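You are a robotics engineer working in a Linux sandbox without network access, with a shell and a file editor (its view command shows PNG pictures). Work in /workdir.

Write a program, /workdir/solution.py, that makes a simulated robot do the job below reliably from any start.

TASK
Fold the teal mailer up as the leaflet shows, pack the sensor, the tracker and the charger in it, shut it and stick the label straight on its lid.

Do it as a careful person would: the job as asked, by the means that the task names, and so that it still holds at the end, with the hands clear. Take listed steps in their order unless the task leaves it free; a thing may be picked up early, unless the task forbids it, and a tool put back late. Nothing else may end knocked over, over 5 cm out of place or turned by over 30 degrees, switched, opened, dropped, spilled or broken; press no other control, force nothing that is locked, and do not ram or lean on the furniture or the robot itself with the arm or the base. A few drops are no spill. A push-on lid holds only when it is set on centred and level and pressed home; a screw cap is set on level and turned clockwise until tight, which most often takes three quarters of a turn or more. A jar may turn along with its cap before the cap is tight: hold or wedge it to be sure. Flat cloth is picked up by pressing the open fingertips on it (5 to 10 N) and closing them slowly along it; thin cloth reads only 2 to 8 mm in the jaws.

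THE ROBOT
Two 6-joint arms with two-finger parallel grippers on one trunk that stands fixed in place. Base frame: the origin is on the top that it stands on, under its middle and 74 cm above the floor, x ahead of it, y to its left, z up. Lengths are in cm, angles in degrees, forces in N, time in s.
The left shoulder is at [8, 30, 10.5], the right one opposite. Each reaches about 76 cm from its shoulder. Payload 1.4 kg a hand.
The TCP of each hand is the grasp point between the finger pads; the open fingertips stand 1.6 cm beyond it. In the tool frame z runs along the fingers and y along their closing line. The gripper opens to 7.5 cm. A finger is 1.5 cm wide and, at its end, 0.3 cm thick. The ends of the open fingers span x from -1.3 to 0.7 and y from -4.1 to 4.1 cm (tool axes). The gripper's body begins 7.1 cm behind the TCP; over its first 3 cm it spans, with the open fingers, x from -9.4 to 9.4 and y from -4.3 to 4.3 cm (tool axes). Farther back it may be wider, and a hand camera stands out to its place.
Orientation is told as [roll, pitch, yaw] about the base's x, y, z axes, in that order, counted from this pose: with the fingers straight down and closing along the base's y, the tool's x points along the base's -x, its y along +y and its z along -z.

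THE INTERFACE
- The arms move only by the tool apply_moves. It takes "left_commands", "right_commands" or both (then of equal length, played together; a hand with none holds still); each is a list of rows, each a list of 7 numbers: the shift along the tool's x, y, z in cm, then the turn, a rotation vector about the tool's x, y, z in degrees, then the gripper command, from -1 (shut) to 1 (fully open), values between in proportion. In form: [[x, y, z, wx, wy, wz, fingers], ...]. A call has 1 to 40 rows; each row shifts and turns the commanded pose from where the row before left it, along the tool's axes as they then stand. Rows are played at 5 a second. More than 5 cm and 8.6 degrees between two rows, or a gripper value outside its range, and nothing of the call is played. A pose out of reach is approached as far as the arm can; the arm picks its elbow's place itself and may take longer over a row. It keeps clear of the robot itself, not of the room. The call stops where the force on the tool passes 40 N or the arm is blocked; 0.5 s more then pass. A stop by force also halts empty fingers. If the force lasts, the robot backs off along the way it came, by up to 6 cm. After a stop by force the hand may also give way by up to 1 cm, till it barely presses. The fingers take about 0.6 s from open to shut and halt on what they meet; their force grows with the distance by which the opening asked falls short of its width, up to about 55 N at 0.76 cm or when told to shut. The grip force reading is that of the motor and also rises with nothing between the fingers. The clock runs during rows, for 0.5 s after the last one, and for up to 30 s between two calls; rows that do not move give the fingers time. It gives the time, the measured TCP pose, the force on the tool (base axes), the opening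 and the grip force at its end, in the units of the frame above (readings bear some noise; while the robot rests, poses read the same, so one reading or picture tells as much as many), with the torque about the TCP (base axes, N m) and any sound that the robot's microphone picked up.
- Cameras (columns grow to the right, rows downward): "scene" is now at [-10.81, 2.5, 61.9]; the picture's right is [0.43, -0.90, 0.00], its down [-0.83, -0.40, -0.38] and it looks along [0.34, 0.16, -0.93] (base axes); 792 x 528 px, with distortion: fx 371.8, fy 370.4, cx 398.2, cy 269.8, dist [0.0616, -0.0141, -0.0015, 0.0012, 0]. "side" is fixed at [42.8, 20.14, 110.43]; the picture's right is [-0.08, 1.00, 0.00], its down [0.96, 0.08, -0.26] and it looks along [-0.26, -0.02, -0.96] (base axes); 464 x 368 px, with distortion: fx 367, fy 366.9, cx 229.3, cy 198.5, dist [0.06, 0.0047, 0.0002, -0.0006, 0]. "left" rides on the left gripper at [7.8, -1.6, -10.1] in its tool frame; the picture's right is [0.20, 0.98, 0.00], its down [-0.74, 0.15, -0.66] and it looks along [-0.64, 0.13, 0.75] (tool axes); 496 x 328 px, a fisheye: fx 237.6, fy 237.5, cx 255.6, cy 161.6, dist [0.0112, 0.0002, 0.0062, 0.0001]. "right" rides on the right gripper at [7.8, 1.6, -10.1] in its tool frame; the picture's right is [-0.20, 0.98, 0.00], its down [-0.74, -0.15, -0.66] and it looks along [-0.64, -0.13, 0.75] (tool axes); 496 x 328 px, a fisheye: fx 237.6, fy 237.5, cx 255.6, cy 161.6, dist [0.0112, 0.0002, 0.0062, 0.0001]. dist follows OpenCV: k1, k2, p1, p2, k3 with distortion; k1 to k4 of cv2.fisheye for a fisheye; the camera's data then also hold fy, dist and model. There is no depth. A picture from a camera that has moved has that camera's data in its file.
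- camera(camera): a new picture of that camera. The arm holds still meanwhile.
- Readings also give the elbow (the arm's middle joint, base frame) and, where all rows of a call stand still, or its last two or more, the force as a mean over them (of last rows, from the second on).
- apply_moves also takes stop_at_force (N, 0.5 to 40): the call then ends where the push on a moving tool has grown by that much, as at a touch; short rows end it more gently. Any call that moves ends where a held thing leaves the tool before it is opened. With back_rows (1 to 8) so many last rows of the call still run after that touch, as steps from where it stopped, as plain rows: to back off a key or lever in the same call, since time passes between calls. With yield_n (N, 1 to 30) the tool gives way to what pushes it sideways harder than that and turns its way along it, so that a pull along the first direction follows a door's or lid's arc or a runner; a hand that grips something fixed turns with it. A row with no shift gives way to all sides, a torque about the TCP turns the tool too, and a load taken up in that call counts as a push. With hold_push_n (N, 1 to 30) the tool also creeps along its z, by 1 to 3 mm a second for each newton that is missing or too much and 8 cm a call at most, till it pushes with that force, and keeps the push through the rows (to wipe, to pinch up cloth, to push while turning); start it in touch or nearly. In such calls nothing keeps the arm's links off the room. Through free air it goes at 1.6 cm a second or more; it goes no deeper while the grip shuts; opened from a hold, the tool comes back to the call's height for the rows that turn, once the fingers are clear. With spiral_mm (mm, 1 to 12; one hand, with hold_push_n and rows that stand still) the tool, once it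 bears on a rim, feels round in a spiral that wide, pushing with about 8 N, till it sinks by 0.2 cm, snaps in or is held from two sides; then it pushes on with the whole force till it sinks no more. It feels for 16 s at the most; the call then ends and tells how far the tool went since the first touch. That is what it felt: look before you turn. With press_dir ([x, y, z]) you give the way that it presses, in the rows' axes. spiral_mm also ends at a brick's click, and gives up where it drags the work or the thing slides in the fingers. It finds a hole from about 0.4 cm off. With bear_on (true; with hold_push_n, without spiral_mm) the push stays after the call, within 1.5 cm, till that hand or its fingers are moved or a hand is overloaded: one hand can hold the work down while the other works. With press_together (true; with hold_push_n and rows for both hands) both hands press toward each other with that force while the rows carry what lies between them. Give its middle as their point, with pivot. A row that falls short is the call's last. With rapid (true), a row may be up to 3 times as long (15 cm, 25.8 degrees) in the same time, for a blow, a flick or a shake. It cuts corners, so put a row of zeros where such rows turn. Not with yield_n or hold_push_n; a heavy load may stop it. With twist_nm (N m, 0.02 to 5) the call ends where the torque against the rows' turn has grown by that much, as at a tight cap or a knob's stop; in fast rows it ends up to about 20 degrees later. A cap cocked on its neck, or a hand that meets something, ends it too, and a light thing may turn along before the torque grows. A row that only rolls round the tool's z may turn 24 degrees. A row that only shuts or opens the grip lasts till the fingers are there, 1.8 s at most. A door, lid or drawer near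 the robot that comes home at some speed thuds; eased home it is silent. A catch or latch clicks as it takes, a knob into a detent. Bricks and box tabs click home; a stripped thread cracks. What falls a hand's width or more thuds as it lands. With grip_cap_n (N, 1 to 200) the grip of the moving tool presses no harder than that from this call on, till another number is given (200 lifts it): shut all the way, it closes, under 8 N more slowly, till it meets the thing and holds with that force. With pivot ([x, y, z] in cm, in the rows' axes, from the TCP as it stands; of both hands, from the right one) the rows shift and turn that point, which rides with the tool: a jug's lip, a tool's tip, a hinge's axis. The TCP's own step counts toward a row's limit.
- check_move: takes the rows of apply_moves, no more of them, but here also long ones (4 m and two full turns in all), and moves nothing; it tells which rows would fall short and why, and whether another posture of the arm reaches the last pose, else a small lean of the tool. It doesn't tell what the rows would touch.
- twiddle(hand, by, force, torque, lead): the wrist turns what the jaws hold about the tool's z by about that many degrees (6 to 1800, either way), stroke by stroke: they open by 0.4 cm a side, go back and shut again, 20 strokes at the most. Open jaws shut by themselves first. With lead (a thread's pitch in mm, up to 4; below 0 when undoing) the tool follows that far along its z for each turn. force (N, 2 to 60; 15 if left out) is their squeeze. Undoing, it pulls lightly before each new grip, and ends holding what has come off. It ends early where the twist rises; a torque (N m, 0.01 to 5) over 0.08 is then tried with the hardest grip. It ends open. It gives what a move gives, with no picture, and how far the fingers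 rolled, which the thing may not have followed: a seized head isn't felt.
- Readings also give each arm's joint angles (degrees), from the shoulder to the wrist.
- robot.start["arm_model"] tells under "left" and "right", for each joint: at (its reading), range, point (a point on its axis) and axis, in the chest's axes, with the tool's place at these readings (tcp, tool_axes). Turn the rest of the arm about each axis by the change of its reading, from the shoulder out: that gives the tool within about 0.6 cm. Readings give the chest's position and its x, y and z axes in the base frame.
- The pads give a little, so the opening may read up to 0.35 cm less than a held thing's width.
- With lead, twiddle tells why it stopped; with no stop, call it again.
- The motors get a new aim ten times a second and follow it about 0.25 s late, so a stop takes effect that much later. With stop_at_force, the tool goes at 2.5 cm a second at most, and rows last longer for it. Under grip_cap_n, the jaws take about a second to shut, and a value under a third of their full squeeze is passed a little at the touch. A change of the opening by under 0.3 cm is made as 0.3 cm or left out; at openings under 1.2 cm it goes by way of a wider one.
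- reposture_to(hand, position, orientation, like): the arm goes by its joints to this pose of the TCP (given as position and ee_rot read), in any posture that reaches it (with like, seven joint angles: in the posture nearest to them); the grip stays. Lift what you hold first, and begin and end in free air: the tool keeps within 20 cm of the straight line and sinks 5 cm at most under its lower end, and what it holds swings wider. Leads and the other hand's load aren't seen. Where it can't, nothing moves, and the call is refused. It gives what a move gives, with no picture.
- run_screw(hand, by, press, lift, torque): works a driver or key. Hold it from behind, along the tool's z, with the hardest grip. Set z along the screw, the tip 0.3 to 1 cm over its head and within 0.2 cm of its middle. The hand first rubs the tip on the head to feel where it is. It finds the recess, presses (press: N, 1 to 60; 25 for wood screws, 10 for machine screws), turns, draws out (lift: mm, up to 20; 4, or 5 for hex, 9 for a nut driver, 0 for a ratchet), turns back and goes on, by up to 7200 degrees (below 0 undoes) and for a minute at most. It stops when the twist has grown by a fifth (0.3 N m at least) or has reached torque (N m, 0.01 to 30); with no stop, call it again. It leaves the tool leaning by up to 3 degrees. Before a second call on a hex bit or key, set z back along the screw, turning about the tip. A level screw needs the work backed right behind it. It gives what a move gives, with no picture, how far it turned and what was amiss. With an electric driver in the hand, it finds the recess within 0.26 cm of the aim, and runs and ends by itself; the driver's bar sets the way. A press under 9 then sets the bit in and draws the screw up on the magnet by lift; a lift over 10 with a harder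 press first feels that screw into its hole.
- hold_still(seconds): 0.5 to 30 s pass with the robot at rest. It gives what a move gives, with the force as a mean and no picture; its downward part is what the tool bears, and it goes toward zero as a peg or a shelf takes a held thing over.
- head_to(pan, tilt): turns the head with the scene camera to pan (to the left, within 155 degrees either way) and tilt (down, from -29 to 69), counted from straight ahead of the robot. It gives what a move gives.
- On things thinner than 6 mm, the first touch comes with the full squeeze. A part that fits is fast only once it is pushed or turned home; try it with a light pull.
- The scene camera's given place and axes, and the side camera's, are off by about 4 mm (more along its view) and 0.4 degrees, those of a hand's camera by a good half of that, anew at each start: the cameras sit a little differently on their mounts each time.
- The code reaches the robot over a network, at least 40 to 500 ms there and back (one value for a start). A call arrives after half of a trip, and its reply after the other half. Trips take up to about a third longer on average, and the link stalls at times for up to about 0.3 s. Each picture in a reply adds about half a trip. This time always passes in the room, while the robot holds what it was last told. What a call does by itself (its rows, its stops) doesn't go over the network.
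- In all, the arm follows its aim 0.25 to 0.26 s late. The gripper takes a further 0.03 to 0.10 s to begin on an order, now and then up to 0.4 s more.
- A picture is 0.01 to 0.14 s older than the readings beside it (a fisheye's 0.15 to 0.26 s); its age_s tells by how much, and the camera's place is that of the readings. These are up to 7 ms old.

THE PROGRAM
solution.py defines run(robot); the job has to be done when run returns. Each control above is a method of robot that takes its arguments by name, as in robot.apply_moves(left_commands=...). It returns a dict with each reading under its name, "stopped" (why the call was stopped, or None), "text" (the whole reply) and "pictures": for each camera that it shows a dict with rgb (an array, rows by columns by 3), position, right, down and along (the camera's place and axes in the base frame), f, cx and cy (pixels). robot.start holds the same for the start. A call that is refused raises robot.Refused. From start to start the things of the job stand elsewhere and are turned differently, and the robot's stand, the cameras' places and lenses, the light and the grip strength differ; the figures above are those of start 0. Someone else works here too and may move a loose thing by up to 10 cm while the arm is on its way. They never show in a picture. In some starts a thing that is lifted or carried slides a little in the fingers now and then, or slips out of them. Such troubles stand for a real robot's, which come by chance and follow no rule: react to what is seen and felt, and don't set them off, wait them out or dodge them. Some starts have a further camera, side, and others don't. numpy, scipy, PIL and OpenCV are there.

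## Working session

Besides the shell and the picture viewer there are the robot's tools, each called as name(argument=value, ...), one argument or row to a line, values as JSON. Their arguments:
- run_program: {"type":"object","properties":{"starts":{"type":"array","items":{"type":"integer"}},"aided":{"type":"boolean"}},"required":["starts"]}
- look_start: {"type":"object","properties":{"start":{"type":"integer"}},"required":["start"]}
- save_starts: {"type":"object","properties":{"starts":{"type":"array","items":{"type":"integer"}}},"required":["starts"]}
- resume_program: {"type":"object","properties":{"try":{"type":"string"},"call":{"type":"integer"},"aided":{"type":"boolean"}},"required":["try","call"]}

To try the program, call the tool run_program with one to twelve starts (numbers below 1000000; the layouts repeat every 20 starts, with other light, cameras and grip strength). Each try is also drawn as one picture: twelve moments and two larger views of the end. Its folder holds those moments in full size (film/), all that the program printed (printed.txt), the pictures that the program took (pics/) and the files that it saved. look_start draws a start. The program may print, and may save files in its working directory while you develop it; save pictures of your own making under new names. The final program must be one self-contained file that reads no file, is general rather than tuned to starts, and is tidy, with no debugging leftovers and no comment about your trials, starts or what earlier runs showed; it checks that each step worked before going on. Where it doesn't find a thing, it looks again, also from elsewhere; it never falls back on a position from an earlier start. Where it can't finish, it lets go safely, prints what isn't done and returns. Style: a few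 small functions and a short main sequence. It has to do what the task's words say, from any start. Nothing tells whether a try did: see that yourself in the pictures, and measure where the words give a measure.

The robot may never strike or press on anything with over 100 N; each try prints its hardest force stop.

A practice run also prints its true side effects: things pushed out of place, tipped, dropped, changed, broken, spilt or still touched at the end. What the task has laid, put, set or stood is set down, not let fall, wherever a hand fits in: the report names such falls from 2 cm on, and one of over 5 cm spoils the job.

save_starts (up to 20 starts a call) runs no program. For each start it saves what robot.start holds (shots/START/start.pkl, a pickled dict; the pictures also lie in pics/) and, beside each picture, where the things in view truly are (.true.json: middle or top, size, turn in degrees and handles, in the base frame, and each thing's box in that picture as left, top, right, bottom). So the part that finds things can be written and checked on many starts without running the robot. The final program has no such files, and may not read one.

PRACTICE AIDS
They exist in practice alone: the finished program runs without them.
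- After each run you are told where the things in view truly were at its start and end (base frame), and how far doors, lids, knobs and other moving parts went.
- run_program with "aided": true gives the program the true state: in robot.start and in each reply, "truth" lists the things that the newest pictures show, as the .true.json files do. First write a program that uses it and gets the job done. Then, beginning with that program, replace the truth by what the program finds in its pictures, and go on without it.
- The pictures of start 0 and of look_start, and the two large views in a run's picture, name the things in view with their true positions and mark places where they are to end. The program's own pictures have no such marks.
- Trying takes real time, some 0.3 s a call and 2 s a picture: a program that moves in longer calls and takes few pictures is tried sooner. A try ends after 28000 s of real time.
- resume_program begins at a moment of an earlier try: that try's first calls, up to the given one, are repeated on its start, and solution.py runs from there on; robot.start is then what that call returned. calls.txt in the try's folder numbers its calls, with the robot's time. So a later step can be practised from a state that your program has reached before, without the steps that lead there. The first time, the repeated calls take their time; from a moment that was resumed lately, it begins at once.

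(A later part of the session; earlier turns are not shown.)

```bash
cd /workdir; cat dev/fold.py dev/steps.py
```

```text
from core import *


class Frame:
    """The mailer's floor: u to its front, v to the side that is worked on (the left if side is 1), z up."""

    def __init__(self, x, y, yaw, side=1):
        self.x, self.y, self.yaw, self.side = x, y, yaw, side
        self.axes = turn(Z, yaw) * [1, side, 1]

    def on(self, side):
        return Frame(self.x, self.y, self.yaw, side)

    def at(self, p):
        return self.axes @ p + [self.x, self.y, 0]

    def aim(self, p, R, gap=0.0, force=(0, 0, 0), finger=None):
        """An aim told in this frame; with finger, p is the tip of the finger that lies that way."""
        if finger is not None:
            p = p - np.sign(R[:, 1] @ finger) * R[:, 1] * gap / 2
        return Aim(self.at(p), self.axes @ R * [1, self.side, 1], gap, self.axes @ force)


def way(heading, dip):
    """A direction by its heading and its angle below the level."""
    heading, dip = np.radians([heading, dip])
    return np.array([np.cos(heading) * np.cos(dip), np.sin(heading) * np.cos(dip), -np.sin(dip)])
from see import *
from fold import *

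SURVEY = [(((25, 19, 11), (-85, 25, 0)), ((25, 2, 11), (90, 25, 0))),
          (((35, 17, 7), (-100, 30, -10)), ((34, 0, 8), (105, 35, 20))),
          (((36, 14, 10), (-120, 20, 15)), ((37, -2, 12), (125, 25, 0))),
          (((22, 22, 10), (-75, 5, 0)), ((15, 3, 12), (90, 20, -10)))]
PLOUGH = [(-28, 6, -1.5, 33, 20), (-27, 6, 0, 32, 20), (-25.5, 5.5, 4, 20, 25), (-23, 5, 9, 10, 30), (-21, 5, 11, 8, 30),
          (-18, 4, 12.5, 8, 30), (-16, 4, 12, 8, 30), (-14.5, 4, 9.5, 8, 30), (-12.5, 4, 5.5, 12, 25), (-10.5, 3, 3, 18, 20)]
ROLL = [(4.3, 20.5, 1, 38), (3.5, 19, 4.5, 42), (2, 16.5, 7.5, 52), (1, 13, 9.3, 65), (-0.3, 10, 9.3, 80), (-0.7, 7.5, 8.5, 90, 2),
        (-0.7, 5.8, 7.8, 90, 5), (-0.7, 5, 6.5, 90, 7.5), (-0.7, 5, 4.8, 90, 7.5), (-0.7, 6, 3.8, 90, 5.5), (-0.7, 7.7, 3.8, 90, 3)]


class Base(Rig):
    walled = False

    def aside(self, *arms):
        self.travel({arm: Aim((33, 34 * np.sign(arm.points[0, 1]), 13), hand(0, 10), arm.aim.gap) for arm in arms})

    def lift(self, *arms, by=8.0, gap=None):
        """Take the force off and go straight up."""
        loose = {arm: arm.aim.but(force=(0, 0, 0), gap=arm.aim.gap if gap is None else gap) for arm in arms}
        self.move({arm: [aim, aim, aim.but(by=by * Z)] for arm, aim in loose.items()})


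def first_reached(arm, choices):
    for path in choices:
        if arm.reaches(path):
            return path
    raise Stuck(f"the {arm.name} hand cannot reach its place")


def survey(job):
    job.robot.head_to(pan=0, tilt=69)
    scene, arms, shots = View(job.picture("scene")), (job.left, job.right), []
    for pair in SURVEY:
        job.move({arm: Aim(p, hand(*angles), OPEN) for arm, (p, angles) in zip(arms, pair)}, rest=2)
        shots += [(arm, View(job.picture(arm.name)), arm.q) for arm in arms]
    fit, _ = calibrate(arms, scene, shots, find_flat(scene))
    job.scene_error = fit[3:9]
    print(fit[:9], fit[9:15], fit[24:30])
    for arm in arms:
        arm.resync()
    job.aside(*arms)


def grasps(name, x, y, yaw, tilts=(15, 5, 25, -5, -15, -25, 35, -35)):
    yaw += 0 if name == "sensor" else 90
    return [Aim((x, y, 0.45), hand(yaw + flip, tilt), OPEN) for tilt in tilts for flip in (0, 180)]


def pick(job, arm, grasp):
    job.travel({arm: grasp.but(by=9 * Z)}, then={arm: [grasp.but(by=3 * Z)]})
    job.move({arm: [grasp, grasp, grasp.but(gap=0)]}, speed=8, rest=3)
    return 3.3 < arm.gap


def clear_table(job):
    arm, spots = job.right, [(29, -35), (22, -37), (5, -14)]
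    for name, (x, y, yaw) in sorted(job.find_items().items(), key=lambda item: -item[1][0]):
        if x > 9 or y > -10:
            grasp, = first_reached(arm, ([aim] for aim in grasps(name, x, y, yaw)))
            spot = spots.pop(0)
            down, = first_reached(arm, ([Aim((*spot, 0.45), turn(Z, by) @ grasp.R)] for by in sorted(range(-180, 180, 15), key=lambda by: abs(by + yaw - 90))))
            print(name, pick(job, arm, grasp), arm.gap)
            job.lift(arm, by=3)
            job.travel({arm: down.but(by=3 * Z)})
            job.move({arm: [down, down.but(force=-2 * Z)]}, speed=6)
            job.lift(arm, gap=OPEN)
    job.aside(arm)


def drag(job):
    arm = job.right
    for _ in range(3):
        box = job.look()
        shift = np.array([job.edge - 7 + 0.06 * abs(box.yaw) - box.x, 14 + 0.15 * max(box.yaw, 0) - box.y, 0])
        if abs(shift[0]) < 1 and abs(shift[1]) < 4:
            return
        shift *= min(1.65, 16 / np.linalg.norm(shift))
        press = Aim(box.at((0, 0, 0.3)) - 0.2 * shift, hand(70, 20), 3)
        job.travel({arm: press.but(by=6 * Z)}, then={arm: [press.but(by=1.5 * Z)]})
        push = -5 * Z + 2.5 * unit(shift)
        job.move({arm: [press, press.but(force=-5 * Z), press.but(force=push), press.but(by=shift, force=push)]}, speed=6, rest=1)
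        show(job, arm)
        job.lift(arm)
        job.aside(arm)


def raise_front(job):
    side = 1 if job.look().yaw > 1 else -1
    box, (pusher, holder) = job.box.on(side), (job.left, job.right)[::side]

    def arc(angle, radius, push=0, inward=0, R=hand(-90, 45, -25), off=0.55):
        out, up = way(0, -angle), way(0, -angle - 90)
        return box.aim((5.65, 3, 0.3) + radius * out - off * up, R, force=push * up - inward * out)

    hold, = first_reached(holder, ([box.aim((-6, -1, 0.3), hand(90 + by, 35), OPEN)] for by in (0, 15, 30)))
    job.travel({holder: hold.but(by=7 * Z), pusher: arc(0, 8.8, off=-7)}, then={holder: [hold.but(by=2 * Z)], pusher: [arc(0, 8.8, off=-2)]})
    job.move({holder: [hold, hold.but(force=-20 * Z)], pusher: arc(-10, 8.3)}, speed=8)
    firm = hand(-90, 32, -32)
    job.move({pusher: [arc(-12, 5.4), arc(0, 5.3, 1, 1), arc(15, 5.3, 3, 1), arc(30, 5.3, 3), arc(45, 5.3, 4)]
              + [arc(a, 5.2, 2 + a / 30) for a in (60, 75, 90, 105)] + [arc(120, 5.2, 6, off=0.4)]}, speed=7)
    job.move({pusher: [arc(a, 5.3, f, -f / 6, firm, 0.3) for a, f in ((130, 8), (138, 13), (145, 16.5))]}, speed=4, rest=1)
    local(job, box, pusher); truth(job)
    job.take(job.robot.hold_still(seconds=job.hold))
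    job.move({pusher: [arc(a, 5.3, f, R=firm) for a, f in ((135, 5), (120, 2), (105, 1), (90, 0), (70, 0))]}, speed=8)
    job.lift(pusher, holder)
    job.aside(pusher, holder)
    truth(job)


def shift_box(job, stations):
    """Carry the mailer by a wall through these stations, with a new grip where one runs out."""
    def pinch(box, spot, R, lift):
        return box.aim((*spot, 3.0 + lift), R)

    def progress(arm, v, R):
        aims = [pinch(box, v, R, 5)] + [pinch(station, v, R, lift) for station in stations]
        return next((k for k, aim in enumerate(aims) if not arm.reaches([aim])), len(aims)) - 1

    while stations:
        box, lift = job.look(), 3.0 if len(stations) > 3 else 1.0
        grips = [(arm, (5.65, v), hand(heading, tilt)) for v in (0, 3, -3) for tilt in (10, 0, 20, -10, -20, 30)
                 for heading in (90, -90) for arm in (job.right, job.left)]
        if job.walled:
            grips = [grip for grip in grips if grip[0] is job.right] + [(job.right, (0, 9.48), hand(180, 22))] * (box.yaw % 360 < 280 < box.yaw % 360 + 180)
        count, (arm, v, R) = max(((progress(*grip), grip) for grip in grips), key=lambda choice: choice[0])
        if count < 1:
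            raise Stuck("no hand can carry the mailer on")
        print('grip', arm.name, v, R[:, 2], count, len(stations))
        grip = pinch(box, v, R, 0).but(gap=4)
        job.travel({arm: grip.but(by=6 * Z)})
        job.move({arm: [grip, grip.but(gap=0)]}, speed=10, rest=3)
        carried = [pinch(station, v, R, lift) for station in [box] + stations[:count]]
        job.move({arm: carried + [carried[-1].but(by=-lift * Z)]}, speed=10, rest=1)
        show(job, arm)
        job.lift(arm, by=6, gap=4)
        job.aside(arm)
        stations = stations[count:]


def place_box(job, setback, y, yaw):
    """Bring the mailer to this pose, its middle setback from the table's edge, swinging wide of the mast."""
    for _ in range(3):
        box, goal = job.look(), Frame(job.edge - setback, y, yaw)
        yaw = box.yaw + (yaw - box.yaw + 200) % 360 - 200
        if abs(box.x - goal.x) < 1 and abs(box.y - y) < 3 and abs(box.yaw - yaw) < 5:
            return
        stations = []
        for t in np.linspace(0, 1, int(abs(box.yaw - yaw) / 18) + 2):
            x, y_now, yaw_now = (1 - t) * np.array([box.x, box.y, box.yaw]) + t * np.array([goal.x, y, yaw])
            stations.append(Frame(x + 4 * np.sin(np.pi * t) * (job.lid_flat), y_now, yaw_now))
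        shift_box(job, stations[1:])


def turn_round(job):
    job.lid_flat = True
    place_box(job, 4.5, -2, -100)


def raise_back(job):
    box, pusher, holder = job.look(), job.left, job.right

    def plough(u, v, z, dip, heading, force=(0, 0, 0)):
        return box.aim((u, v, z), pointing(way(heading, dip), -Y), force=force)

    def arc(angle, push, dip, off=0.5):
        out, up = way(180, -angle), way(180, -angle - 90)
        return plough(*((-5.65, 1, 0.15) + 4.8 * out - off * up), dip, 5, push * up)

    hold = box.aim((2.4, -1, 0.3), pointing(way(180, 79), -Y))
    job.travel({holder: hold.but(by=10 * Z), pusher: plough(-33, 6, 5, 33, 20)},
               then={holder: [hold.but(by=2 * Z)], pusher: [plough(-32, 6, -1, 33, 20)]})
    job.move({holder: [hold, hold.but(force=-22 * Z)]}, speed=8); show(job, pusher, holder)
    job.move({pusher: [plough(*knot) for knot in PLOUGH]}, speed=8); local(job, box, pusher); truth(job)
    drift = job.guide(pusher, [arc(*knot) for knot in [(35, 1, 20), (45, 2, 22), (60, 3, 25), (80, 4, 28), (100, 5, 31), (120, 6, 34), (135, 10, 35, 0.3), (146, 15, 35, 0.3)]])
    for push in (18, 20, 22, 23, 24, 24):
        drift = job.guide(pusher, [arc(155, push, 35, 0.3)], drift=drift); local(job, box, pusher); truth(job)
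        u, _, z = box.axes.T @ (pusher.pose()[0] - box.at((-5.65, 0, 0.6)))
        print('angle', np.degrees(np.arctan2(z, -u)))
        if np.degrees(np.arctan2(z, -u)) > 160:
            break
    job.take(job.robot.hold_still(seconds=job.hold)); local(job, box, pusher, holder); truth(job)
    job.move({pusher: [arc(130, 4, 35), arc(105, 1, 35), arc(85, 0, 35), plough(-16, 3, 5, 35, 5), plough(-26, 3, 5, 35, 15)]}, speed=8)
    job.lift(holder)
    job.aside(pusher, holder)
    job.lid_flat = False
    truth(job)


def floor_hold(box):
    return box.aim((-0.5, -4.5, 0.3), pointing(way(90, 68), -Y), 4)


def fold_ear(job, end, side):
    """Swing the ear at the front (end 1) or the back (end -1) well past square."""
    box, (pusher, holder) = job.look().on(side), (job.left, job.right)[::side]

    def sweep(angle, push=0.0, radius=4.0, off=0.6, z=1.8):
        if end > 0:
            R = hand(-90, 48, np.interp(angle, [15, 160], [-28, 20]))
        else:
            R = pointing(way(np.interp(angle, [-20, 130], [-45, -92]), np.interp(angle, [40, 130], [31, 40])),
                         -X - np.interp(angle, [60, 150], [0, 0.8]) * Z)
        out, face = way(90 + end * angle, 0), way(90 + end * (angle - 90), 0)
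        return box.aim((end * 5.65, 9.48, z) + radius * out + off * face, R, force=-push * face)

    hold = floor_hold(box)
    near = sweep(-35, radius=8, off=2.5, z=3)
    job.travel({holder: hold.but(by=10 * Z), pusher: near.but(by=box.axes @ (0, 4, 3))},
               then={holder: [hold.but(by=2 * Z)], pusher: [near]})
    job.move({holder: [hold, hold.but(force=-15 * Z)], pusher: sweep(-40, off=2.5)}, speed=8); local(job, box, pusher, holder); truth(job)
    job.move({pusher: [sweep(-20, 0.5), sweep(15, 1), sweep(50, 1.5)]}, speed=8); local(job, box, pusher); truth(job)
    job.move({pusher: [sweep(80, 1.5), sweep(110, 2), sweep(135, 2), sweep(155 if end < 0 else 162, 2.5)]}, speed=7, rest=5); local(job, box, pusher); truth(job)
    job.move({pusher: [sweep(130), sweep(100, off=2), sweep(100, off=7, z=3)]}, speed=10)
    job.lift(holder)
    job.aside(pusher, holder)
    truth(job)


def ears(side):
    def step(job):
        place_box(job, 4, 0, -30 * side)
        fold_ear(job, -1, side)
        fold_ear(job, 1, -side)
    return step


def right_back(job, box, worker, holder):
    """Set the back wall upright by the ear that hangs on it."""
    def ear(angle, gap, above=0.0):
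        tip = turn(Y, angle - 90)
        return box.aim((-5.65, 9.48, above) + tip @ (2.8, 0, 4.0), turn(Y, angle - 85) @ pointing(-Z, -X), gap)

    hold = floor_hold(box)
    job.travel({holder: hold.but(by=10 * Z), worker: ear(78, 3.5, 8)}, then={holder: [hold.but(by=2 * Z)], worker: [ear(78, 3.5, 4)]})
    job.move({holder: [hold, hold.but(force=-22 * Z)]}, speed=8)
    drift = job.guide(worker, [ear(78, 3.5, 3.5), ear(78, 3.5)])
    job.move({worker: ear(78, 0).but(by=drift)}, rest=3)
    job.move({worker: [ear(86, 0).but(by=drift), ear(93, 0).but(by=drift, force=box.axes @ (0, 0, -3))]}, speed=2, rest=15)
    job.move({worker: worker.aim.but(gap=3)}, rest=3)
    job.lift(worker, by=5); truth(job)


def roll_side(job, side):
    """Lift a side flap from below, lay it over the ears and squeeze its tabs into the floor."""
    box, (worker, holder) = job.look().on(side), (job.left, job.right)[::side]

    def at(u, v, z, dip, gap=0.0):
        return box.aim((u, v, z), pointing(way(-90, dip), -X), gap, finger=-Y)

    hold = floor_hold(box)
    if side > 0:
        right_back(job, box, worker, holder)
        job.move({worker: [at(2, 20, 10, 70), at(4.8, 27, 6, 50), at(4.8, 26, 1, 42)], holder: hold.but(force=-14 * Z)})
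    else:
        job.travel({holder: hold.but(by=10 * Z), worker: at(4.8, 27, 6, 50)}, then={holder: [hold.but(by=2 * Z)], worker: [at(4.8, 26, 1, 42)]})
        job.move({holder: [hold, hold.but(force=-14 * Z)]}, speed=8)
    job.settle([worker])
    job.move({worker: [at(4.8, 25.5, -2.2, 38), at(4.8, 21, -2.2, 38)]}, speed=8)
    drift = job.guide(worker, [at(*knot) for knot in ROLL[:5]], 6)
    for knot in ROLL[5:9] + [(-1, 5.6, 3.3, 90, 6), (-1, 7, 2.2, 90, 3.6)]:
        drift = job.guide(worker, [at(*knot)], 6, drift)
    job.move({holder: hold.but(force=-6 * Z)})
    grip = at(-1, 8.6, 4.6, 90, 1.8).but(by=drift * (1, 0, 1))
    job.clicks = 0
    for gap in (0.88, 0.8, 0.94, 0.72, 0.85):
        job.move({worker: grip}, speed=4, rest=1); local(job, box, worker); truth(job)
        job.move({worker: [grip.but(gap=gap), grip.but(by=-0.5 * Z, gap=gap), grip.but(by=-1.5 * Z, gap=gap, force=-22 * Z)]}, speed=2, rest=2)
        local(job, box, worker); truth(job); print(gap, job.reply[worker.name + '_gripper_force'])
        job.move({worker: grip.but(p=worker.pose()[0], gap=gap)})
        job.move({worker: worker.aim.but(gap=1.8)}, rest=1)
        if job.clicks >= 2:
            break
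    job.lift(worker, gap=3)
    job.lift(holder)
    job.aside(worker, holder)
    truth(job, cameras=('side', 'scene'))


def face_robot(job):
    job.walled = True
    place_box(job, 6, 0, -180)


def to_edge(job):
    place_box(job, 2, 0, 0)


def side(side):
    return lambda job: roll_side(job, side)
```

```bash
cd /workdir; cat dev/lid.py dev/exp.py dev/harness.py dev/mj.py dev/t13.py dev/t12.py; cat dev/mock.py
```

```text
from fold import *


def on_lid(opened, s, v, d=0.0):
    """A point s from the hinge and d under the lid, which stands open by that angle."""
    return np.array([-5.65, v, 6.45]) + s * way(0, -opened) + d * way(0, 90 - opened)


def sweep_wing(job, box, pusher, opened):
    def at(angle, push=0.0, off=0.6, radius=4.0):
        out = np.array([0, np.cos(np.radians(angle)), 0]) + np.sin(np.radians(angle)) * way(0, 90 - opened)
        face = np.cross(way(0, -opened), out)
        face = face * np.sign(face @ (Y - way(0, 90 - opened)) + 1e-6) if -40 < angle < 130 else face
        R = pointing(way(np.interp(angle, [0, 100], [-95, -105]), np.interp(angle, [0, 100], [15, 35])), X)
        return box.aim(on_lid(opened, 6, 8.65) + radius * out + off * face, R, force=-push * face)

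    job.travel({pusher: at(-20, off=3, radius=12)})
    job.move({pusher: at(-20, off=2)}, speed=8); local(job, box, pusher); truth(job)
    for knots in ([at(0, 1), at(25, 2)], [at(50, 3)], [at(75, 3), at(100, 3)]):
        job.move({pusher: knots}, speed=6); local(job, box, pusher); truth(job)
    job.move({pusher: [at(60), at(50, off=4), at(40, off=6, radius=8)]}, speed=10)


def crease_flaps(job, opened):
    box, pusher, holder = job.look().on(1), job.right, job.left

    def tuck(angle, push=0.0, off=0.6, radius=4.3, v=2):
        out, face = way(0, angle - opened), way(0, angle - opened - 90)
        R = pointing(way(np.interp(angle, [0, 110], [-85, -110]), np.interp(angle, [0, 110], [10, 30])), X)
        return box.aim(on_lid(opened, 11.05, v) + radius * out + off * face, R, force=-push * face)

    along = way(0, -opened)
    grip = box.aim(on_lid(opened, 9.3, -6.3), pointing(Y + 0.15 * along, along), OPEN)
    job.travel({holder: grip.but(by=-11 * grip.R[:, 2])}); truth(job)
    job.move({holder: grip}, speed=10)
    job.move({holder: grip.but(gap=0)}, rest=3); local(job, box, holder); truth(job)
    job.travel({pusher: tuck(-20, off=2, v=17)})
    job.move({pusher: tuck(-20, off=2)}, speed=10); local(job, box, pusher); truth(job)
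    for knots in ([tuck(0, 1), tuck(25, 4)], [tuck(50, 5), tuck(80, 5)], [tuck(108, 5)]):
        job.move({pusher: knots}, speed=6); local(job, box, pusher); truth(job)
    job.move({pusher: [tuck(60), tuck(45, off=2), tuck(45, off=2, v=18)]}, speed=10)
    sweep_wing(job, box, pusher, opened)
    job.move({holder: [grip, grip, grip.but(by=-11 * grip.R[:, 2])]}, speed=10); truth(job)
    job.aside(pusher, holder)
    box, pusher, holder = job.look().on(-1), job.left, job.right
    hold = box.aim((1.5, -9.48, 3.8), hand(180, 35), 4)
    job.travel({holder: hold.but(by=6 * Z)})
    job.move({holder: [hold, hold.but(gap=0)]}, speed=8, rest=2); local(job, box, holder)
    sweep_wing(job, box, pusher, job.opened())
    job.lift(holder, gap=4, by=5); truth(job)
    job.aside(pusher, holder)


def lower_lid(job, opened):
    """Press both wings in from the sides and bring the lid down with them until the walls hold them."""
    box = job.look()

    def both(opened, v, s=7.5, d=3.3, push=0.0):
        return {arm: box.on(side).aim(on_lid(opened, s, v, d), pointing(way(-105, 30), X), force=(0, -push, 0))
                for arm, side in ((job.right, 1), (job.left, -1))}

    job.travel(both(opened, 18, 8, 2.0))
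    job.move(both(opened, 13.5, 8, 2.0), speed=8); job.settle([job.left, job.right]); truth(job)
    for knot in [(opened - 5, 10.5, 8, 3, 2), (opened - 10, 8.6, 8, 3.3, 3), (110, 8.4, 7.7, 3.3, 4), (90, 8.4, 7.4, 3.3, 4), (70, 8.4, 7.2, 3.3, 4), (55, 8.6, 7.0, 2.6, 4), (42, 8.8, 7.0, 2.0, 4)]:
        job.move(both(*knot), speed=5); local(job, box.on(1), job.right); truth(job)
    job.move(both(42, 18, 7.0, 2.0), speed=8); truth(job)

class Job(Base):
    edge = 34.0
    hold = 4
    def look(s):
        truth(s, cameras=('side', 'scene')); t = TRUE['teal mailer']
        s.box = Frame(*t['centre'][:2], (t['yaw'] - 90 + 180) % 360 - 180)
        return s.box
    def find_items(s):
        s.picture('scene')
        return {n: (*TRUE[n]['centre'][:2], TRUE[n]['yaw']) for n in ('sensor', 'tracker', 'charger')}




STEPS = [survey, clear_table, drag, raise_front, turn_round, raise_back, ears(1), ears(-1), to_edge, side(1), side(-1), face_robot]; LAST = 12

import os, pickle, time
np.set_printoptions(precision=2, suppress=True, linewidth=220)
TRUE = {}
import builtins
def print(*a, **k):
    with open('log.txt', 'a') as f: builtins.print(*a, **k, file=f)


USUAL = ('text', 'clock', 'chest position', 'chest axes', 'head pan, tilt', 'pictures', 'truth')


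class Counting:
    """Dev only: counts the calls, and keeps the truth and readings beside each picture."""
    def __init__(s, robot, n=0): s.robot, s.n, s.start, s.Refused, s.log, s.last = robot, n, robot.start, robot.Refused, [], robot.start
    def __getattr__(s, name):
        def call(**k):
            s.n += 1
            r = getattr(s.robot, name)(**k)
            if 'truth' in r: TRUE.update({t['name']: t for t in r['truth']})
            if name == 'camera':
                s.log.append((s.n, k['camera'], r.get('truth'), s.last.get('left_joint angles'), s.last.get('right_joint angles')))
            elif name != 'check_move':
                s.last = r
                odd = [f'{k[:26]}: {str(v)[:70]}' for k, v in r.items() if k not in USUAL and not k.startswith(('left_', 'right_')) and 'allow' not in k and not k.startswith('stopped in') and v]
                if odd: print('     !', s.n, r['clock'], *odd)
            return r
        return call


def show(rig, *arms, tag=''):
    for a in arms:
        p, R = a.pose()
        print(rig.robot.n, rig.reply['clock'], tag, a.name[0], 'aim', a.aim.p.round(1), 'err', (p - a.aim.p).round(1), np.degrees(turn_of(R @ a.aim.R.T)).round(), 'F', a.force.round(), 'w', a.gap)


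def local(rig, box, *arms):
    for a in arms:
        at = lambda p: (box.axes.T @ (p - box.at((0, 0, 0)))).round(1)
        p, R = a.pose()
        print(rig.robot.n, rig.reply['clock'], a.name[0], 'aim', at(a.aim.p), 'is', at(p), 'rot', round(np.degrees(np.linalg.norm(turn_of(R @ a.aim.R.T)))), 'F', (box.axes.T @ a.force).round(), 'w', a.gap)


SHORT = {'right': '+', 'left': '-', 'wall top': 'top', 'wall': '', 'flap': '', 'front ear': 'fe', 'back ear': 'be', 'lid wing': 'wing', ' ': ''}
def truth(rig, tag='', cameras=('side',)):
    seen = {}
    if not getattr(rig, 'has_side', False): cameras = ('scene',)
    for c in cameras:
        if c != 'side' or getattr(rig, 'has_side', False):
            rig.picture(c); seen.update({t['name']: t for t in rig.shot.get('truth', [])})
    out = []
    for n, t in seen.items():
        if n == 'teal mailer': out.insert(0, f"box {t['centre']} {t['yaw'] - 90:.0f} tilt {t['tilt']}")
        elif getattr(rig, 'only', None) and not any(w in n for w in rig.only): continue
        elif n.startswith('teal') and abs(t.get('now', 0)) > 1.5:
            n = n[12:]
            for a, b in SHORT.items(): n = n.replace(a, b)
            out.append(f"{n} {t['now']:.0f}")
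    print('  T', rig.robot.n, tag, *sorted(out, key=lambda s: not s.startswith('box')), sep=' ')


def mark(start):
    return (start['clock'], tuple(start['left_joint angles']), tuple(start['right_joint angles']))


def run(robot):
    state = None
    if robot.start['clock'] > 0:
        import glob
        for path in sorted(glob.glob('/workdir/runs/*/ck_*.mark'), reverse=True):
            if open(path).read() == repr(mark(robot.start)):
                state = pickle.load(open(path[:-5] + '.pkl', 'rb')); print('resumed', path); break
    if state is None:
        robot = Counting(robot); job = Job(robot); done = 0
        job.has_side = 'side' in robot.start['pictures']
    else:
        done, n, fields, arms = state
        robot = Counting(robot, n); job = Job.__new__(Job); job.__dict__.update(thaw(fields, job)); job.robot = robot
    try:
        for k, step in list(enumerate(STEPS))[done:LAST]:
            t0 = time.process_time()
            step(job)
            job.take(robot.hold_still(seconds=0.5))
            pickle.dump((k + 1, robot.n, freeze({a: b for a, b in job.__dict__.items() if a not in ('robot', 'shot')}), None), open(f'ck_{k + 1}.pkl', 'wb'))
            open(f'ck_{k + 1}.mark', 'w').write(repr(mark(job.reply)))
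            print(f'== {k + 1} {getattr(step, "__name__", "")} call {robot.n} t {job.reply["clock"]} cpu {time.process_time() - t0:.0f}')
    except Stuck as why:
        print('STUCK', why)
    finally:
        pickle.dump(robot.log, open('log.pkl', 'wb'))


def freeze(x):
    if isinstance(x, dict): return {k: freeze(v) for k, v in x.items()}
    if isinstance(x, (list, tuple)): return type(x)(freeze(v) for v in x)
    if type(x).__name__ in globals() and hasattr(x, '__dict__'): return {'__class__': type(x).__name__, **freeze(x.__dict__)}
    return x


def thaw(x, job):
    if isinstance(x, dict):
        x = {k: thaw(v, job) for k, v in x.items()}
        if '__class__' in x:
            c = globals()[x.pop('__class__')]; o = c.__new__(c); o.__dict__.update(x); return o
        return x
    if isinstance(x, (list, tuple)): return type(x)(thaw(v, job) for v in x)
    return x
from mt import *
import steps, lid, builtins
LOCK=('front','back','fear','bear','outer','top','inner')
class MJ(steps.Base):
    edge=34
    def __init__(s,x=27.5,y=-.4,yaw=180,angles=None,most=None,items=(),**k):
        s.M=Mock(x,y,yaw,angles={**{n:90 for n in LOCK},'lid':-45,**(angles or {})},lock=LOCK,most={'lid':90,**(most or {})},**k)
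        b=s.M.m.body('floor'); b.mass[0]+=.12
        super().__init__(s.M); s.S=[]
        s.aside(s.left,s.right); s.M.log={}
    def look(s):
        p,B=s.M.pose(); s.box=Frame(p[0],p[1],np.degrees(np.arctan2(B[1,0],B[0,0]))); return s.box
    def opened(s): return 90-s.M.angles()['lid']
    def film(s,pick=None,**k): s.M.film('/workdir/view/m.png',[s.S[i] for i in pick] if pick else s.S,**k)
def truth(job,tag='',**k): job.M.report(tag); job.S.append(job.M.snap())
def show(job,*a): pass
def local(job,box,*arms):
    for a in arms:
        at = lambda p: (box.axes.T @ (p - box.at((0, 0, 0)))).round(1)
        p, R = a.pose()
        print('       ',a.name[0], 'aim', at(a.aim.p), 'is', at(p), 'rot', round(np.degrees(np.linalg.norm(turn_of(R @ a.aim.R.T)))), 'F', (box.axes.T @ a.force).round(), 'w', a.gap, np.degrees(a.goal).round())
for m in (steps,lid): m.truth,m.show,m.local=truth,show,local
from mj import *
j=MJ()
try:
    lid.crease_flaps(j,j.opened())
    lid.lower_lid(j,j.opened())
except Stuck as e: print(e)
print(len(j.S))
j.film(pick=list(range(1,len(j.S),2))[:12],views=((130,25),),centre=(30,0,10),scale=7,size=(330,300))
from off import *
from lid import on_lid
def margin(arm,aims):
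    m=99; q=None
    for a in aims:
        q,e=arm.posture(a) if q is None else arm.inverse(a.p,a.R,q,1)
        if e>.1: return -1,None
        d=np.degrees(q); lim=np.degrees(arm.limits)
        m=min(m,(d-lim[:,0]).min(),(lim[:,1]-d).min(),d[4]-15,165-d[4],165-d[2])
    return round(m),d.round()
res=[]
for yaw in (-180,-165,-150,-195):
  for y in (0,-8,8):
    b=Frame(28,y,yaw).on(-1)
    for g in (10,20,30,45,60):
      for p0,p1 in ((135,135),(125,135),(125,150),(135,150),(120,165)):
        aims=[]
        for t in np.linspace(0,1,6):
            phi=p0+(p1-p0)*t; al=way(0,108*t-phi)
            aims.append(b.aim(on_lid(phi,11.05,5.3)+3.2*al,pointing(-Y*np.cos(np.radians(g))-al*np.sin(np.radians(g)),-al)))
        res.append((margin(L,aims)[0],yaw,y,g,p0,p1))
for yaw in (-180,-165,-150,-195):
  for y in (0,-8,8): print('roll',max(r for r in res if r[1]==yaw and r[2]==y))
for yaw in (-180,-165,-150,-135):
  for y in (0,-8):
    b=Frame(28,y,yaw).on(-1); out=[]
    for phi in (135,120):
     for g in (-15,0,15,30):
      al=way(0,-phi); a=b.aim(on_lid(phi,9.3,6.3),pointing(-Y*np.cos(np.radians(g))+al*np.sin(np.radians(g)),al))
      out.append((margin(L,[a.but(by=-10*a.R[:,2]),a])[0],phi,g))
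    print('corner',yaw,y,max(out))
"""My own rough offline stand-in for the robot and the blank (design aid only)."""
import pickle, sys, copy, numpy as np, mujoco, cv2
from scipy.spatial import ConvexHull
from scipy.spatial.transform import Rotation as Rot
sys.path.insert(0,'/workdir/dev')
import core
from core import Arm, spin, turn, turn_of, DOWN, TIP, X, Y, Z
ST=pickle.load(open('/workdir/shots/11/start.pkl','rb')); ST.pop('pictures')
f=lambda v:' '.join(f'{x:.6g}' for x in np.ravel(v))
def rect(u0,u1,v0,v1): return [(u0,v0),(u1,v0),(u1,v1),(u0,v1)]
# name: parent, pivot(u,v), axis, polygon, crease length
PAN={'floor':(None,None,None,rect(-5.65,5.65,-9.82,9.82),0),
 'front':('floor',(5.65,0),(0,-1,0),rect(5.65,11.93,-9.48,9.48),19),
 'back':('floor',(-5.65,0),(0,1,0),rect(-11.95,-5.65,-9.48,9.48),19),
 'lid':('back',(-11.95,0),(0,1,0),rect(-23,-11.95,-8.65,8.65),17.3),
 'tuck':('lid',(-23,0),(0,1,0),[(-23,-8.3),(-23,8.3),(-26.6,8.3),(-28.1,7.6),(-28.65,6.3),(-28.65,-6.3),(-28.1,-7.6),(-26.6,-8.3)],16.6)}
for s,n in((1,'+'),(-1,'-')):
    ax=(s,0,0); m=lambda P,su=1:[(su*u,s*v) for u,v in P]
    ear=[(6.0,9.66),(11.75,9.66),(11.7,12.2),(10.25,14.6),(6.0,14.6)]
    PAN['fear'+n]=('front',(0,9.48*s),ax,m(ear),5.75); PAN['bear'+n]=('back',(0,9.48*s),ax,m(ear,-1),5.75)
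    PAN['outer'+n]=('floor',(0,9.82*s),ax,m(rect(-5.65,5.65,9.82,16.12)),11.3)
    PAN['top'+n]=('outer'+n,(0,16.12*s),ax,m(rect(-5.33,5.33,16.12,16.8)),10.6)
    PAN['inner'+n]=('top'+n,(0,16.8*s),ax,m([(-5.3,16.8),(5.3,16.8),(5.05,22.9),(-5.05,22.9)]),10.6)
    PAN['wing'+n]=('lid',(0,8.65*s),ax,m([(-12.1,8.65),(-12.4,9.6),(-13.1,11.0),(-14.6,12.6),(-16.9,14.1),(-20.4,14.1),(-22.2,8.65)]),10.1)
LONG={'front':'front wall','back':'back wall','lid':'lid','tuck':'tuck'}
class Mock:
    class Refused(Exception): pass
    def __init__(s,x=25.8,y=9.1,yaw=2,angles=None,zero=None,mu=0.5,mut=0.5,k=0.2,items=(),edge=34,seed=0,lock=(),most=None):
        s.k=k; s.rng=np.random.default_rng(seed); s.arms={n:Arm(ST,n) for n in('left','right')}; s.faces={}; assets=[]; s.zero=zero or {n:np.zeros(6) for n in s.arms}
        def mesh(name,P,rgb,extra=''):
            P=np.asarray(P,float)/100; assets.append(f'<mesh name="{name}" vertex="{f(P)}"/>'); s.faces[name]=(P,rgb)
            return f'<geom name="{name}" type="mesh" mesh="{name}" {extra}/>'
        box=lambda lo,hi:np.array([[a,b,c] for a in(lo[0],hi[0]) for b in(lo[1],hi[1]) for c in(lo[2],hi[2])],float)
        def tube(a,b,r,n=8):
            a,b=np.array(a,float),np.array(b,float); d=core.unit(b-a); e=core.unit(np.cross(d,[.3,.5,.8])); g=np.cross(d,e)
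            return np.array([p+r*(np.cos(t)*e+np.sin(t)*g) for p in(a,b) for t in np.arange(n)*2*np.pi/n])
        xml='';act='';eq=''
        for i,(n,a) in enumerate(s.arms.items()):
            P=a.points; T=a.tool; tcp=a.tip-T@TIP; W=lambda Q:np.asarray(Q,float)@T.T+tcp
            c=f'contype="{2<<i}" conaffinity="{1|(4>>i)}" friction="0.6" mass="0.25"'; D=(70,70,75)
            ax=a.axes[1]
            G=[mesh(n+'_sh',tube(P[0]*[1,1,0]+[1,0,5],P[0]*[1,1,0]+[1,0,14],4.5),D,c),
               mesh(n+'_up',tube(P[1],P[2],3.6),(225,225,225),c),
               mesh(n+'_fore',tube(P[2]+[2,0,3],P[3]+[-2,0,1],3.6),(225,225,225),c)+mesh(n+'_elb',tube(P[2]-4.5*ax,P[2]+4.5*ax,4.5),D,c),
               mesh(n+'_w1',np.r_[tube(P[3]-3.3*ax,P[3]+3.3*ax,3.1)],D,c)+mesh(n+'_w2',tube(P[4]+T@[0,0,-.0]+T@[0,0,0],P[4]+T@[-4.5,0,0],3.1),D,c),
               mesh(n+'_w3',W(tube([-4.4,0,-19],[-4.4,0,-13],3.0)),D,c),
               mesh(n+'_rail',W(box((-9.4,-4.3,-7.6),(0.8,4.3,-5.6))),D,c)+mesh(n+'_mot',W(tube([-4.4,0,-13],[-4.4,0,-7.6],3.3)),D,c)
               +mesh(n+'_cam',W(box((6.5,-1.3,-12.5),(9.4,1.3,-9.7))+[0,-1.6 if i==0 else 1.6,0]),(40,40,40),c.replace('0.25','0.02'))+mesh(n+'_stalk',W(tube([-1,0,-10],[7,-1.6 if i==0 else 1.6,-11],.6)),(40,40,40),c.replace('0.25','0.01'))]
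            for sg in(1,-1):
                F=[(x,sg*y,z) for xs,t,z in(((.5,-.8),.3,1.6),((.7,-1.5),.55,.5),((.9,-9),2.3,-5.5)) for x in xs for y in(0,t)]
                G[5]+=f'<body gravcomp="1"><joint name="{n}f{sg}" type="slide" axis="{f(T[:,1]*sg)}" range="0 .0375" damping="30" armature=".3"/>'+mesh(f'{n}_finger{sg}',W(F),(55,55,55),c.replace('0.6','0.9').replace('0.25','0.03')+' condim="4"')+'</body>'
            eq+=f'<joint joint1="{n}f1" joint2="{n}f-1" solref="0.004 1"/>'
            for j in range(6):
                xml+=f'<body name="{n}{j}" gravcomp="1"><joint name="{n}j{j}" pos="{f(P[j]/100)}" axis="{f(a.axes[j])}" damping="{core.STIFFNESS[j]*.09}" armature=".02" frictionloss="{core.STIFFNESS[j]*core.FRICTION[j]}" solimpfriction="0.999 0.9999 .001" solreffriction="0.004 1"/>'+G[j]
                act+=f'<position name="{n}j{j}" joint="{n}j{j}" kp="{core.STIFFNESS[j]}"/>'
            xml+='</body>'*6
            act+=f'<position name="{n}f" joint="{n}f1" kp="28000" forcerange="-110 110"/>'
        def panel(n):
            par,piv,ax,poly,ln=PAN[n]
            j='<freejoint name="box"/>' if par is None else f'<joint name="{n}" pos="{f(np.array([*piv,0])/100)}" axis="{f(ax)}" stiffness="{k*ln/19}" damping="{.004*ln/19}" armature="2e-5" frictionloss="{.003*ln/19}"/>'
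            g=mesh(n,[(u,v,z) for u,v in poly for z in(-.15,.15)],(60,160,150) if n[:4] not in('fear','bear') else (70,170,110),f'density="150" contype="1" conaffinity="1" friction="{mu}"')
            return f'<body name="{n}">{j}{g}'+''.join(panel(c) for c in PAN if PAN[c][0]==n)+'</body>'
        xml+=panel('floor')
        for i,(px,py,pa) in enumerate(items):
            xml+=f'<body name="item{i}" pos="{px/100} {py/100} .009" euler="0 0 {np.radians(pa)}"><freejoint/>'+mesh(f'item{i}',box((-3.4,-2.2,-.9),(3.4,2.2,.9)),(230,130,40),'mass=".04" friction=".5"')+'</body>'
        s.faces['table']=(box((-20,-45,-3),(edge,70,0))/100,(190,190,185))
        xml+=f'<geom name="table" type="box" size="{(edge+20)/200} .575 .015" pos="{(edge-20)/200} .125 -.015" friction="{mut}"/>'+mesh('pole',box((-3,-3,1.5),(3,3,40)),(60,60,90),'contype="1" conaffinity="1"')
        s.m=mujoco.MjModel.from_xml_string(f'<mujoco><compiler angle="radian"/><option timestep="0.002" integrator="implicitfast" cone="elliptic" impratio="10"><flag multiccd="enable"/></option><default><geom solref="0.004 1" solimp="0.99 0.999 0.0005"/></default><asset>{"".join(assets)}</asset><worldbody>{xml}</worldbody><actuator>{act}</actuator><equality>{eq}</equality></mujoco>')
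        s.d=d=mujoco.MjData(s.m); m=s.m
        s.H=[n for n in PAN if n!='floor']; s.hq=np.array([m.joint(n).qposadr[0] for n in s.H]); s.dwell=np.zeros(len(s.H))
        d.joint('box').qpos=[x/100,y/100,.0015,np.cos(np.radians(yaw/2)),0,0,np.sin(np.radians(yaw/2))]
        for n,a in (angles or {}).items():
            for h in s.H:
                if h==n or h[:-1]==n: d.joint(h).qpos=m.qpos_spring[m.joint(h).qposadr[0]]=np.radians(a)
        s.hj=np.array([m.joint(n).id for n in s.H]); s.lock=np.array([h in lock or h[:-1] in lock for h in s.H]); s.tau=np.array([.25*PAN[h][4]/19 for h in s.H])
        s.most=np.array([np.radians((most or {}).get(h,(most or {}).get(h[:-1],0))) for h in s.H]); s.most=np.maximum(s.most,np.abs(d.qpos[s.hq])/.515)
        s.jq={n:np.array([m.joint(f'{n}j{j}').qposadr[0] for j in range(6)]) for n in s.arms}
        s.ja={n:np.array([m.actuator(f'{n}j{j}').id for j in range(6)]) for n in s.arms}
        s.cmd={}; s.qc={}; s.grip={}
        for n,a in s.arms.items():
            d.qpos[s.jq[n]]=d.ctrl[s.ja[n]]=s.zero[n]; s.qc[n]=a.home.copy(); s.cmd[n]=a.forward(a.home)[:2]; s.grip[n]=1
            d.joint(n+'f1').qpos=d.joint(n+'f-1').qpos=d.actuator(n+'f').ctrl=.0375
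        s.load={n:np.zeros(6) for n in s.arms}; s.latched={}; s.log={}; s.frames=[]; s.every=None; s.short=0; s.calls=0; s.lo=np.zeros(len(s.H)); s.hi=s.lo.copy(); s.stops=0
        s.step(.2,{}); s.start={**s.reply(None),'arm_model':ST['arm_model'],'head pan, tilt':[0,69]}
    def angles(s): return dict(zip(s.H,np.degrees(s.d.qpos[s.hq])))
    def pose(s):
        q=s.d.joint('box').qpos; R=Rot.from_quat(q[[4,5,6,3]]); return q[:3]*100,R.as_matrix()
    def step(s,T,goals):
        d,m=s.d,s.m; n=int(round(T/.02)); st={a:d.ctrl[s.ja[a]].copy() for a in goals}
        for i in range(n):
            for a,q in goals.items(): d.ctrl[s.ja[a]]=st[a]+(q-s.arms[a].home+s.zero[a]-st[a])*(i+1)/n
            for a in s.arms:
                c=d.actuator(a+'f'); want=(s.grip[a]+1)/2*.0375-(.004 if s.grip[a]<-.99 else 0); now=d.joint(a+'f1').qpos[0]
                c.ctrl=np.clip(np.clip(want,c.ctrl[0]-.00125,c.ctrl[0]+.00125),now-.004,now+.004)
            mujoco.mj_step(m,d,10)
            for a in s.arms: s.load[a]+=.25*(d.qfrc_constraint[s.jq[a]]-s.load[a])
            th=d.qpos[s.hq]; r=m.qpos_spring[s.hq]; s.lo=np.minimum(s.lo,th); s.hi=np.maximum(s.hi,th)
            s.most=np.maximum(s.most,np.abs(th)); back=np.maximum(np.radians(13),.485*s.most)
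            r=r+np.sign(th-r)*np.maximum(np.abs(th-r)-back,0)*.3
            r=r+np.sign(th-r)*np.maximum(np.abs(th-r)-.82*back,0)*.02/5
            m.qpos_spring[s.hq]=np.where(s.lock,m.qpos_spring[s.hq],r); m.jnt_stiffness[s.hj]=np.where(s.lock,6,s.tau/back)
            F=np.zeros(6)
            for ci in range(d.ncon):
                c=d.contact[ci]; a,b=sorted((m.geom(c.geom1).name,m.geom(c.geom2).name),key=lambda n:'_' not in n)
                if '_' in a or 'pole' in (a,b):
                    mujoco.mj_contactForce(m,d,ci,F); k=(a.replace('finger-1','finger').replace('finger1','finger').replace('left_','L.').replace('right_','R.'),b.replace('left_','L.').replace('right_','R.'))
                    if F[0]>.05: s.log[k]=max(s.log.get(k,0),F[0])
            if s.every and d.time>=s.every*len(s.frames): s.frames.append(s.snap())
    def force(s,n):
        a=s.arms[n]; q=s.d.qpos[s.jq[n]]; J=a.forward(q+a.home)[2]*np.array([[.01]]*3+[[1/15]]*3)
        return np.linalg.lstsq(J.T,s.load[n],rcond=1e-3)[0][:3]
    def reply(s,stop):
        r={'stopped':stop,'clock':round(s.d.time,1),'text':''}
        for n,a in s.arms.items():
            q=s.d.qpos[s.jq[n]]+a.home-s.zero[n]; p,R,_=a.forward(q)
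            r[n+'_position']=p-R@TIP; r[n+'_ee_rot']=Rot.from_matrix(R@DOWN).as_euler('xyz',degrees=True); r[n+'_joint angles']=np.degrees(np.insert(q,2,0))
            r[n+'_gripper_width']=round(float(s.d.joint(n+'f1').qpos[0]*200),2); r[n+'_ft_force']=s.force(n).round(1)
        return r
    def apply_moves(s,left_commands=None,right_commands=None,stop_at_force=None,**kw):
        rows={n:r for n,r in(('left',left_commands),('right',right_commands)) if r}; stop=None; s.calls+=1; f0={n:s.force(n) for n in rows}
        for r in rows.values():
            r=np.array(r); assert len(r)<=40 and np.linalg.norm(r[:,:3],axis=1).max()<=5 and np.linalg.norm(r[:,3:6],axis=1).max()<=8.6
        for i in range(len(next(iter(rows.values())))):
            goals={}
            for n,r in rows.items():
                a=s.arms[n]; p,R=s.cmd[n]; R2=R@spin(np.radians(r[i][3:6])); s.cmd[n]=(p-R@TIP+R@r[i][:3]+R2@TIP,R2); s.grip[n]=r[i][6]
                s.qc[n],e=a.inverse(*s.cmd[n],s.qc[n]); goals[n]=s.qc[n]
            s.step(.2,goals)
            if any(np.linalg.norm(s.force(n))>40 or (stop_at_force and np.linalg.norm(s.force(n)-f0[n])>stop_at_force) for n in rows):
                stop='force'; s.stops+=1; print('      STOP',i,[s.force(n).round() for n in rows])
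                for n,a in s.arms.items():
                    s.qc[n]=s.d.qpos[s.jq[n]]+a.home-s.zero[n]; s.cmd[n]=a.forward(s.qc[n])[:2]
                s.step(.04,s.qc); break
        s.step(.6,{}); return s.reply(stop)
    def hold_still(s,seconds): s.step(seconds,{}); return s.reply(None)
    def head_to(s,**k): return s.reply(None)
    def camera(s,camera): s.step(.3,{}); return {'pictures':{camera:None}}
    def snap(s): return s.d.time,s.d.xpos.copy(),s.d.xmat.copy()
    def report(s,tag=''):
        p,R=s.pose(); e=Rot.from_matrix(R).as_euler('xyz',degrees=True)
        print(f'{s.d.time:5.1f} {tag} box {p[0]:.1f} {p[1]:.1f} {p[2]:.1f} rpy {e[0]:.0f} {e[1]:.0f} {e[2]:.0f} |',*[f'{n} {a:.0f}' for (n,a),l in zip(s.angles().items(),s.lock) if abs(a)>2 and not l],'|',*[f'{a}/{b}:{v:.0f}' for (a,b),v in s.log.items()]); s.log={}
    def draw(s,snap,az,el,centre=(27,10,6),scale=8,size=(420,340)):
        t,xpos,xmat=snap; m=s.m; img=np.full((size[1],size[0],3),255,np.uint8); zb=np.full(size[::-1],-1e9,np.float32)
        e=np.array([np.cos(np.radians(el))*np.cos(np.radians(az)),np.cos(np.radians(el))*np.sin(np.radians(az)),np.sin(np.radians(el))]); r=core.unit(np.cross(Z,e)); dn=np.cross(r,e)
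        if not hasattr(s,'tri'):
            s.tri={}
            for n,(P,rgb) in s.faces.items():
                h=ConvexHull(P); eqs=np.unique(h.equations.round(5),axis=0); s.tri[n]=[(np.nonzero(np.abs(P@q[:3]+q[3])<2e-5)[0],q[:3]) for q in eqs]
        for n,(P,rgb) in s.faces.items():
            if n.endswith(('_up','_fore','_elb')) and el>60: continue
            b=m.geom(n).bodyid[0]; Rm=xmat[b].reshape(3,3); Q=(P@Rm.T+xpos[b])*100-centre
            uv=np.c_[Q@r,Q@dn]*scale+np.array(size)/2; dep=Q@e
            for idx,nr in s.tri[n]:
                nr=Rm@nr
                if nr@e<=1e-3 or len(idx)<3: continue
                poly=cv2.convexHull(uv[idx].round().astype(np.int32)); x,y,w,h=cv2.boundingRect(poly); x0,y0,x1,y1=max(x,0),max(y,0),min(x+w,size[0]),min(y+h,size[1])
                if x1<=x0 or y1<=y0: continue
                mk=np.zeros((y1-y0,x1-x0),np.uint8); cv2.fillConvexPoly(mk,poly-[x0,y0],1)
                if n in PAN: cv2.polylines(mk,[poly-[x0,y0]],True,2)
                yy,xx=np.mgrid[y0:y1,x0:x1]; z=np.clip(dep[idx[0]]-((xx-uv[idx[0],0])*(nr@r)+(yy-uv[idx[0],1])*(nr@dn))/scale/(nr@e),dep[idx].min(),dep[idx].max())
                ok=(mk>0)&(z>zb[y0:y1,x0:x1]); zb[y0:y1,x0:x1][ok]=z[ok]; col=np.clip(np.array(rgb[::-1])*(.75+.45*nr@core.unit([.3,.5,.8])),0,255)
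                img[y0:y1,x0:x1][ok]=col; img[y0:y1,x0:x1][ok&(mk==2)]=col*.5
        cv2.putText(img,f'{t:.1f}s az{az}',(4,14),0,.45,(0,0,200),1); return img
    def film(s,path,snaps,views=((0,25),(90,10)),cols=4,**k):
        ims=[s.draw(x,*v,**k) for x in snaps for v in views]
        while len(ims)%cols: ims.append(ims[0]*0)
        cv2.imwrite(path,np.vstack([np.hstack(ims[i:i+cols]) for i in range(0,len(ims),cols)]))
```

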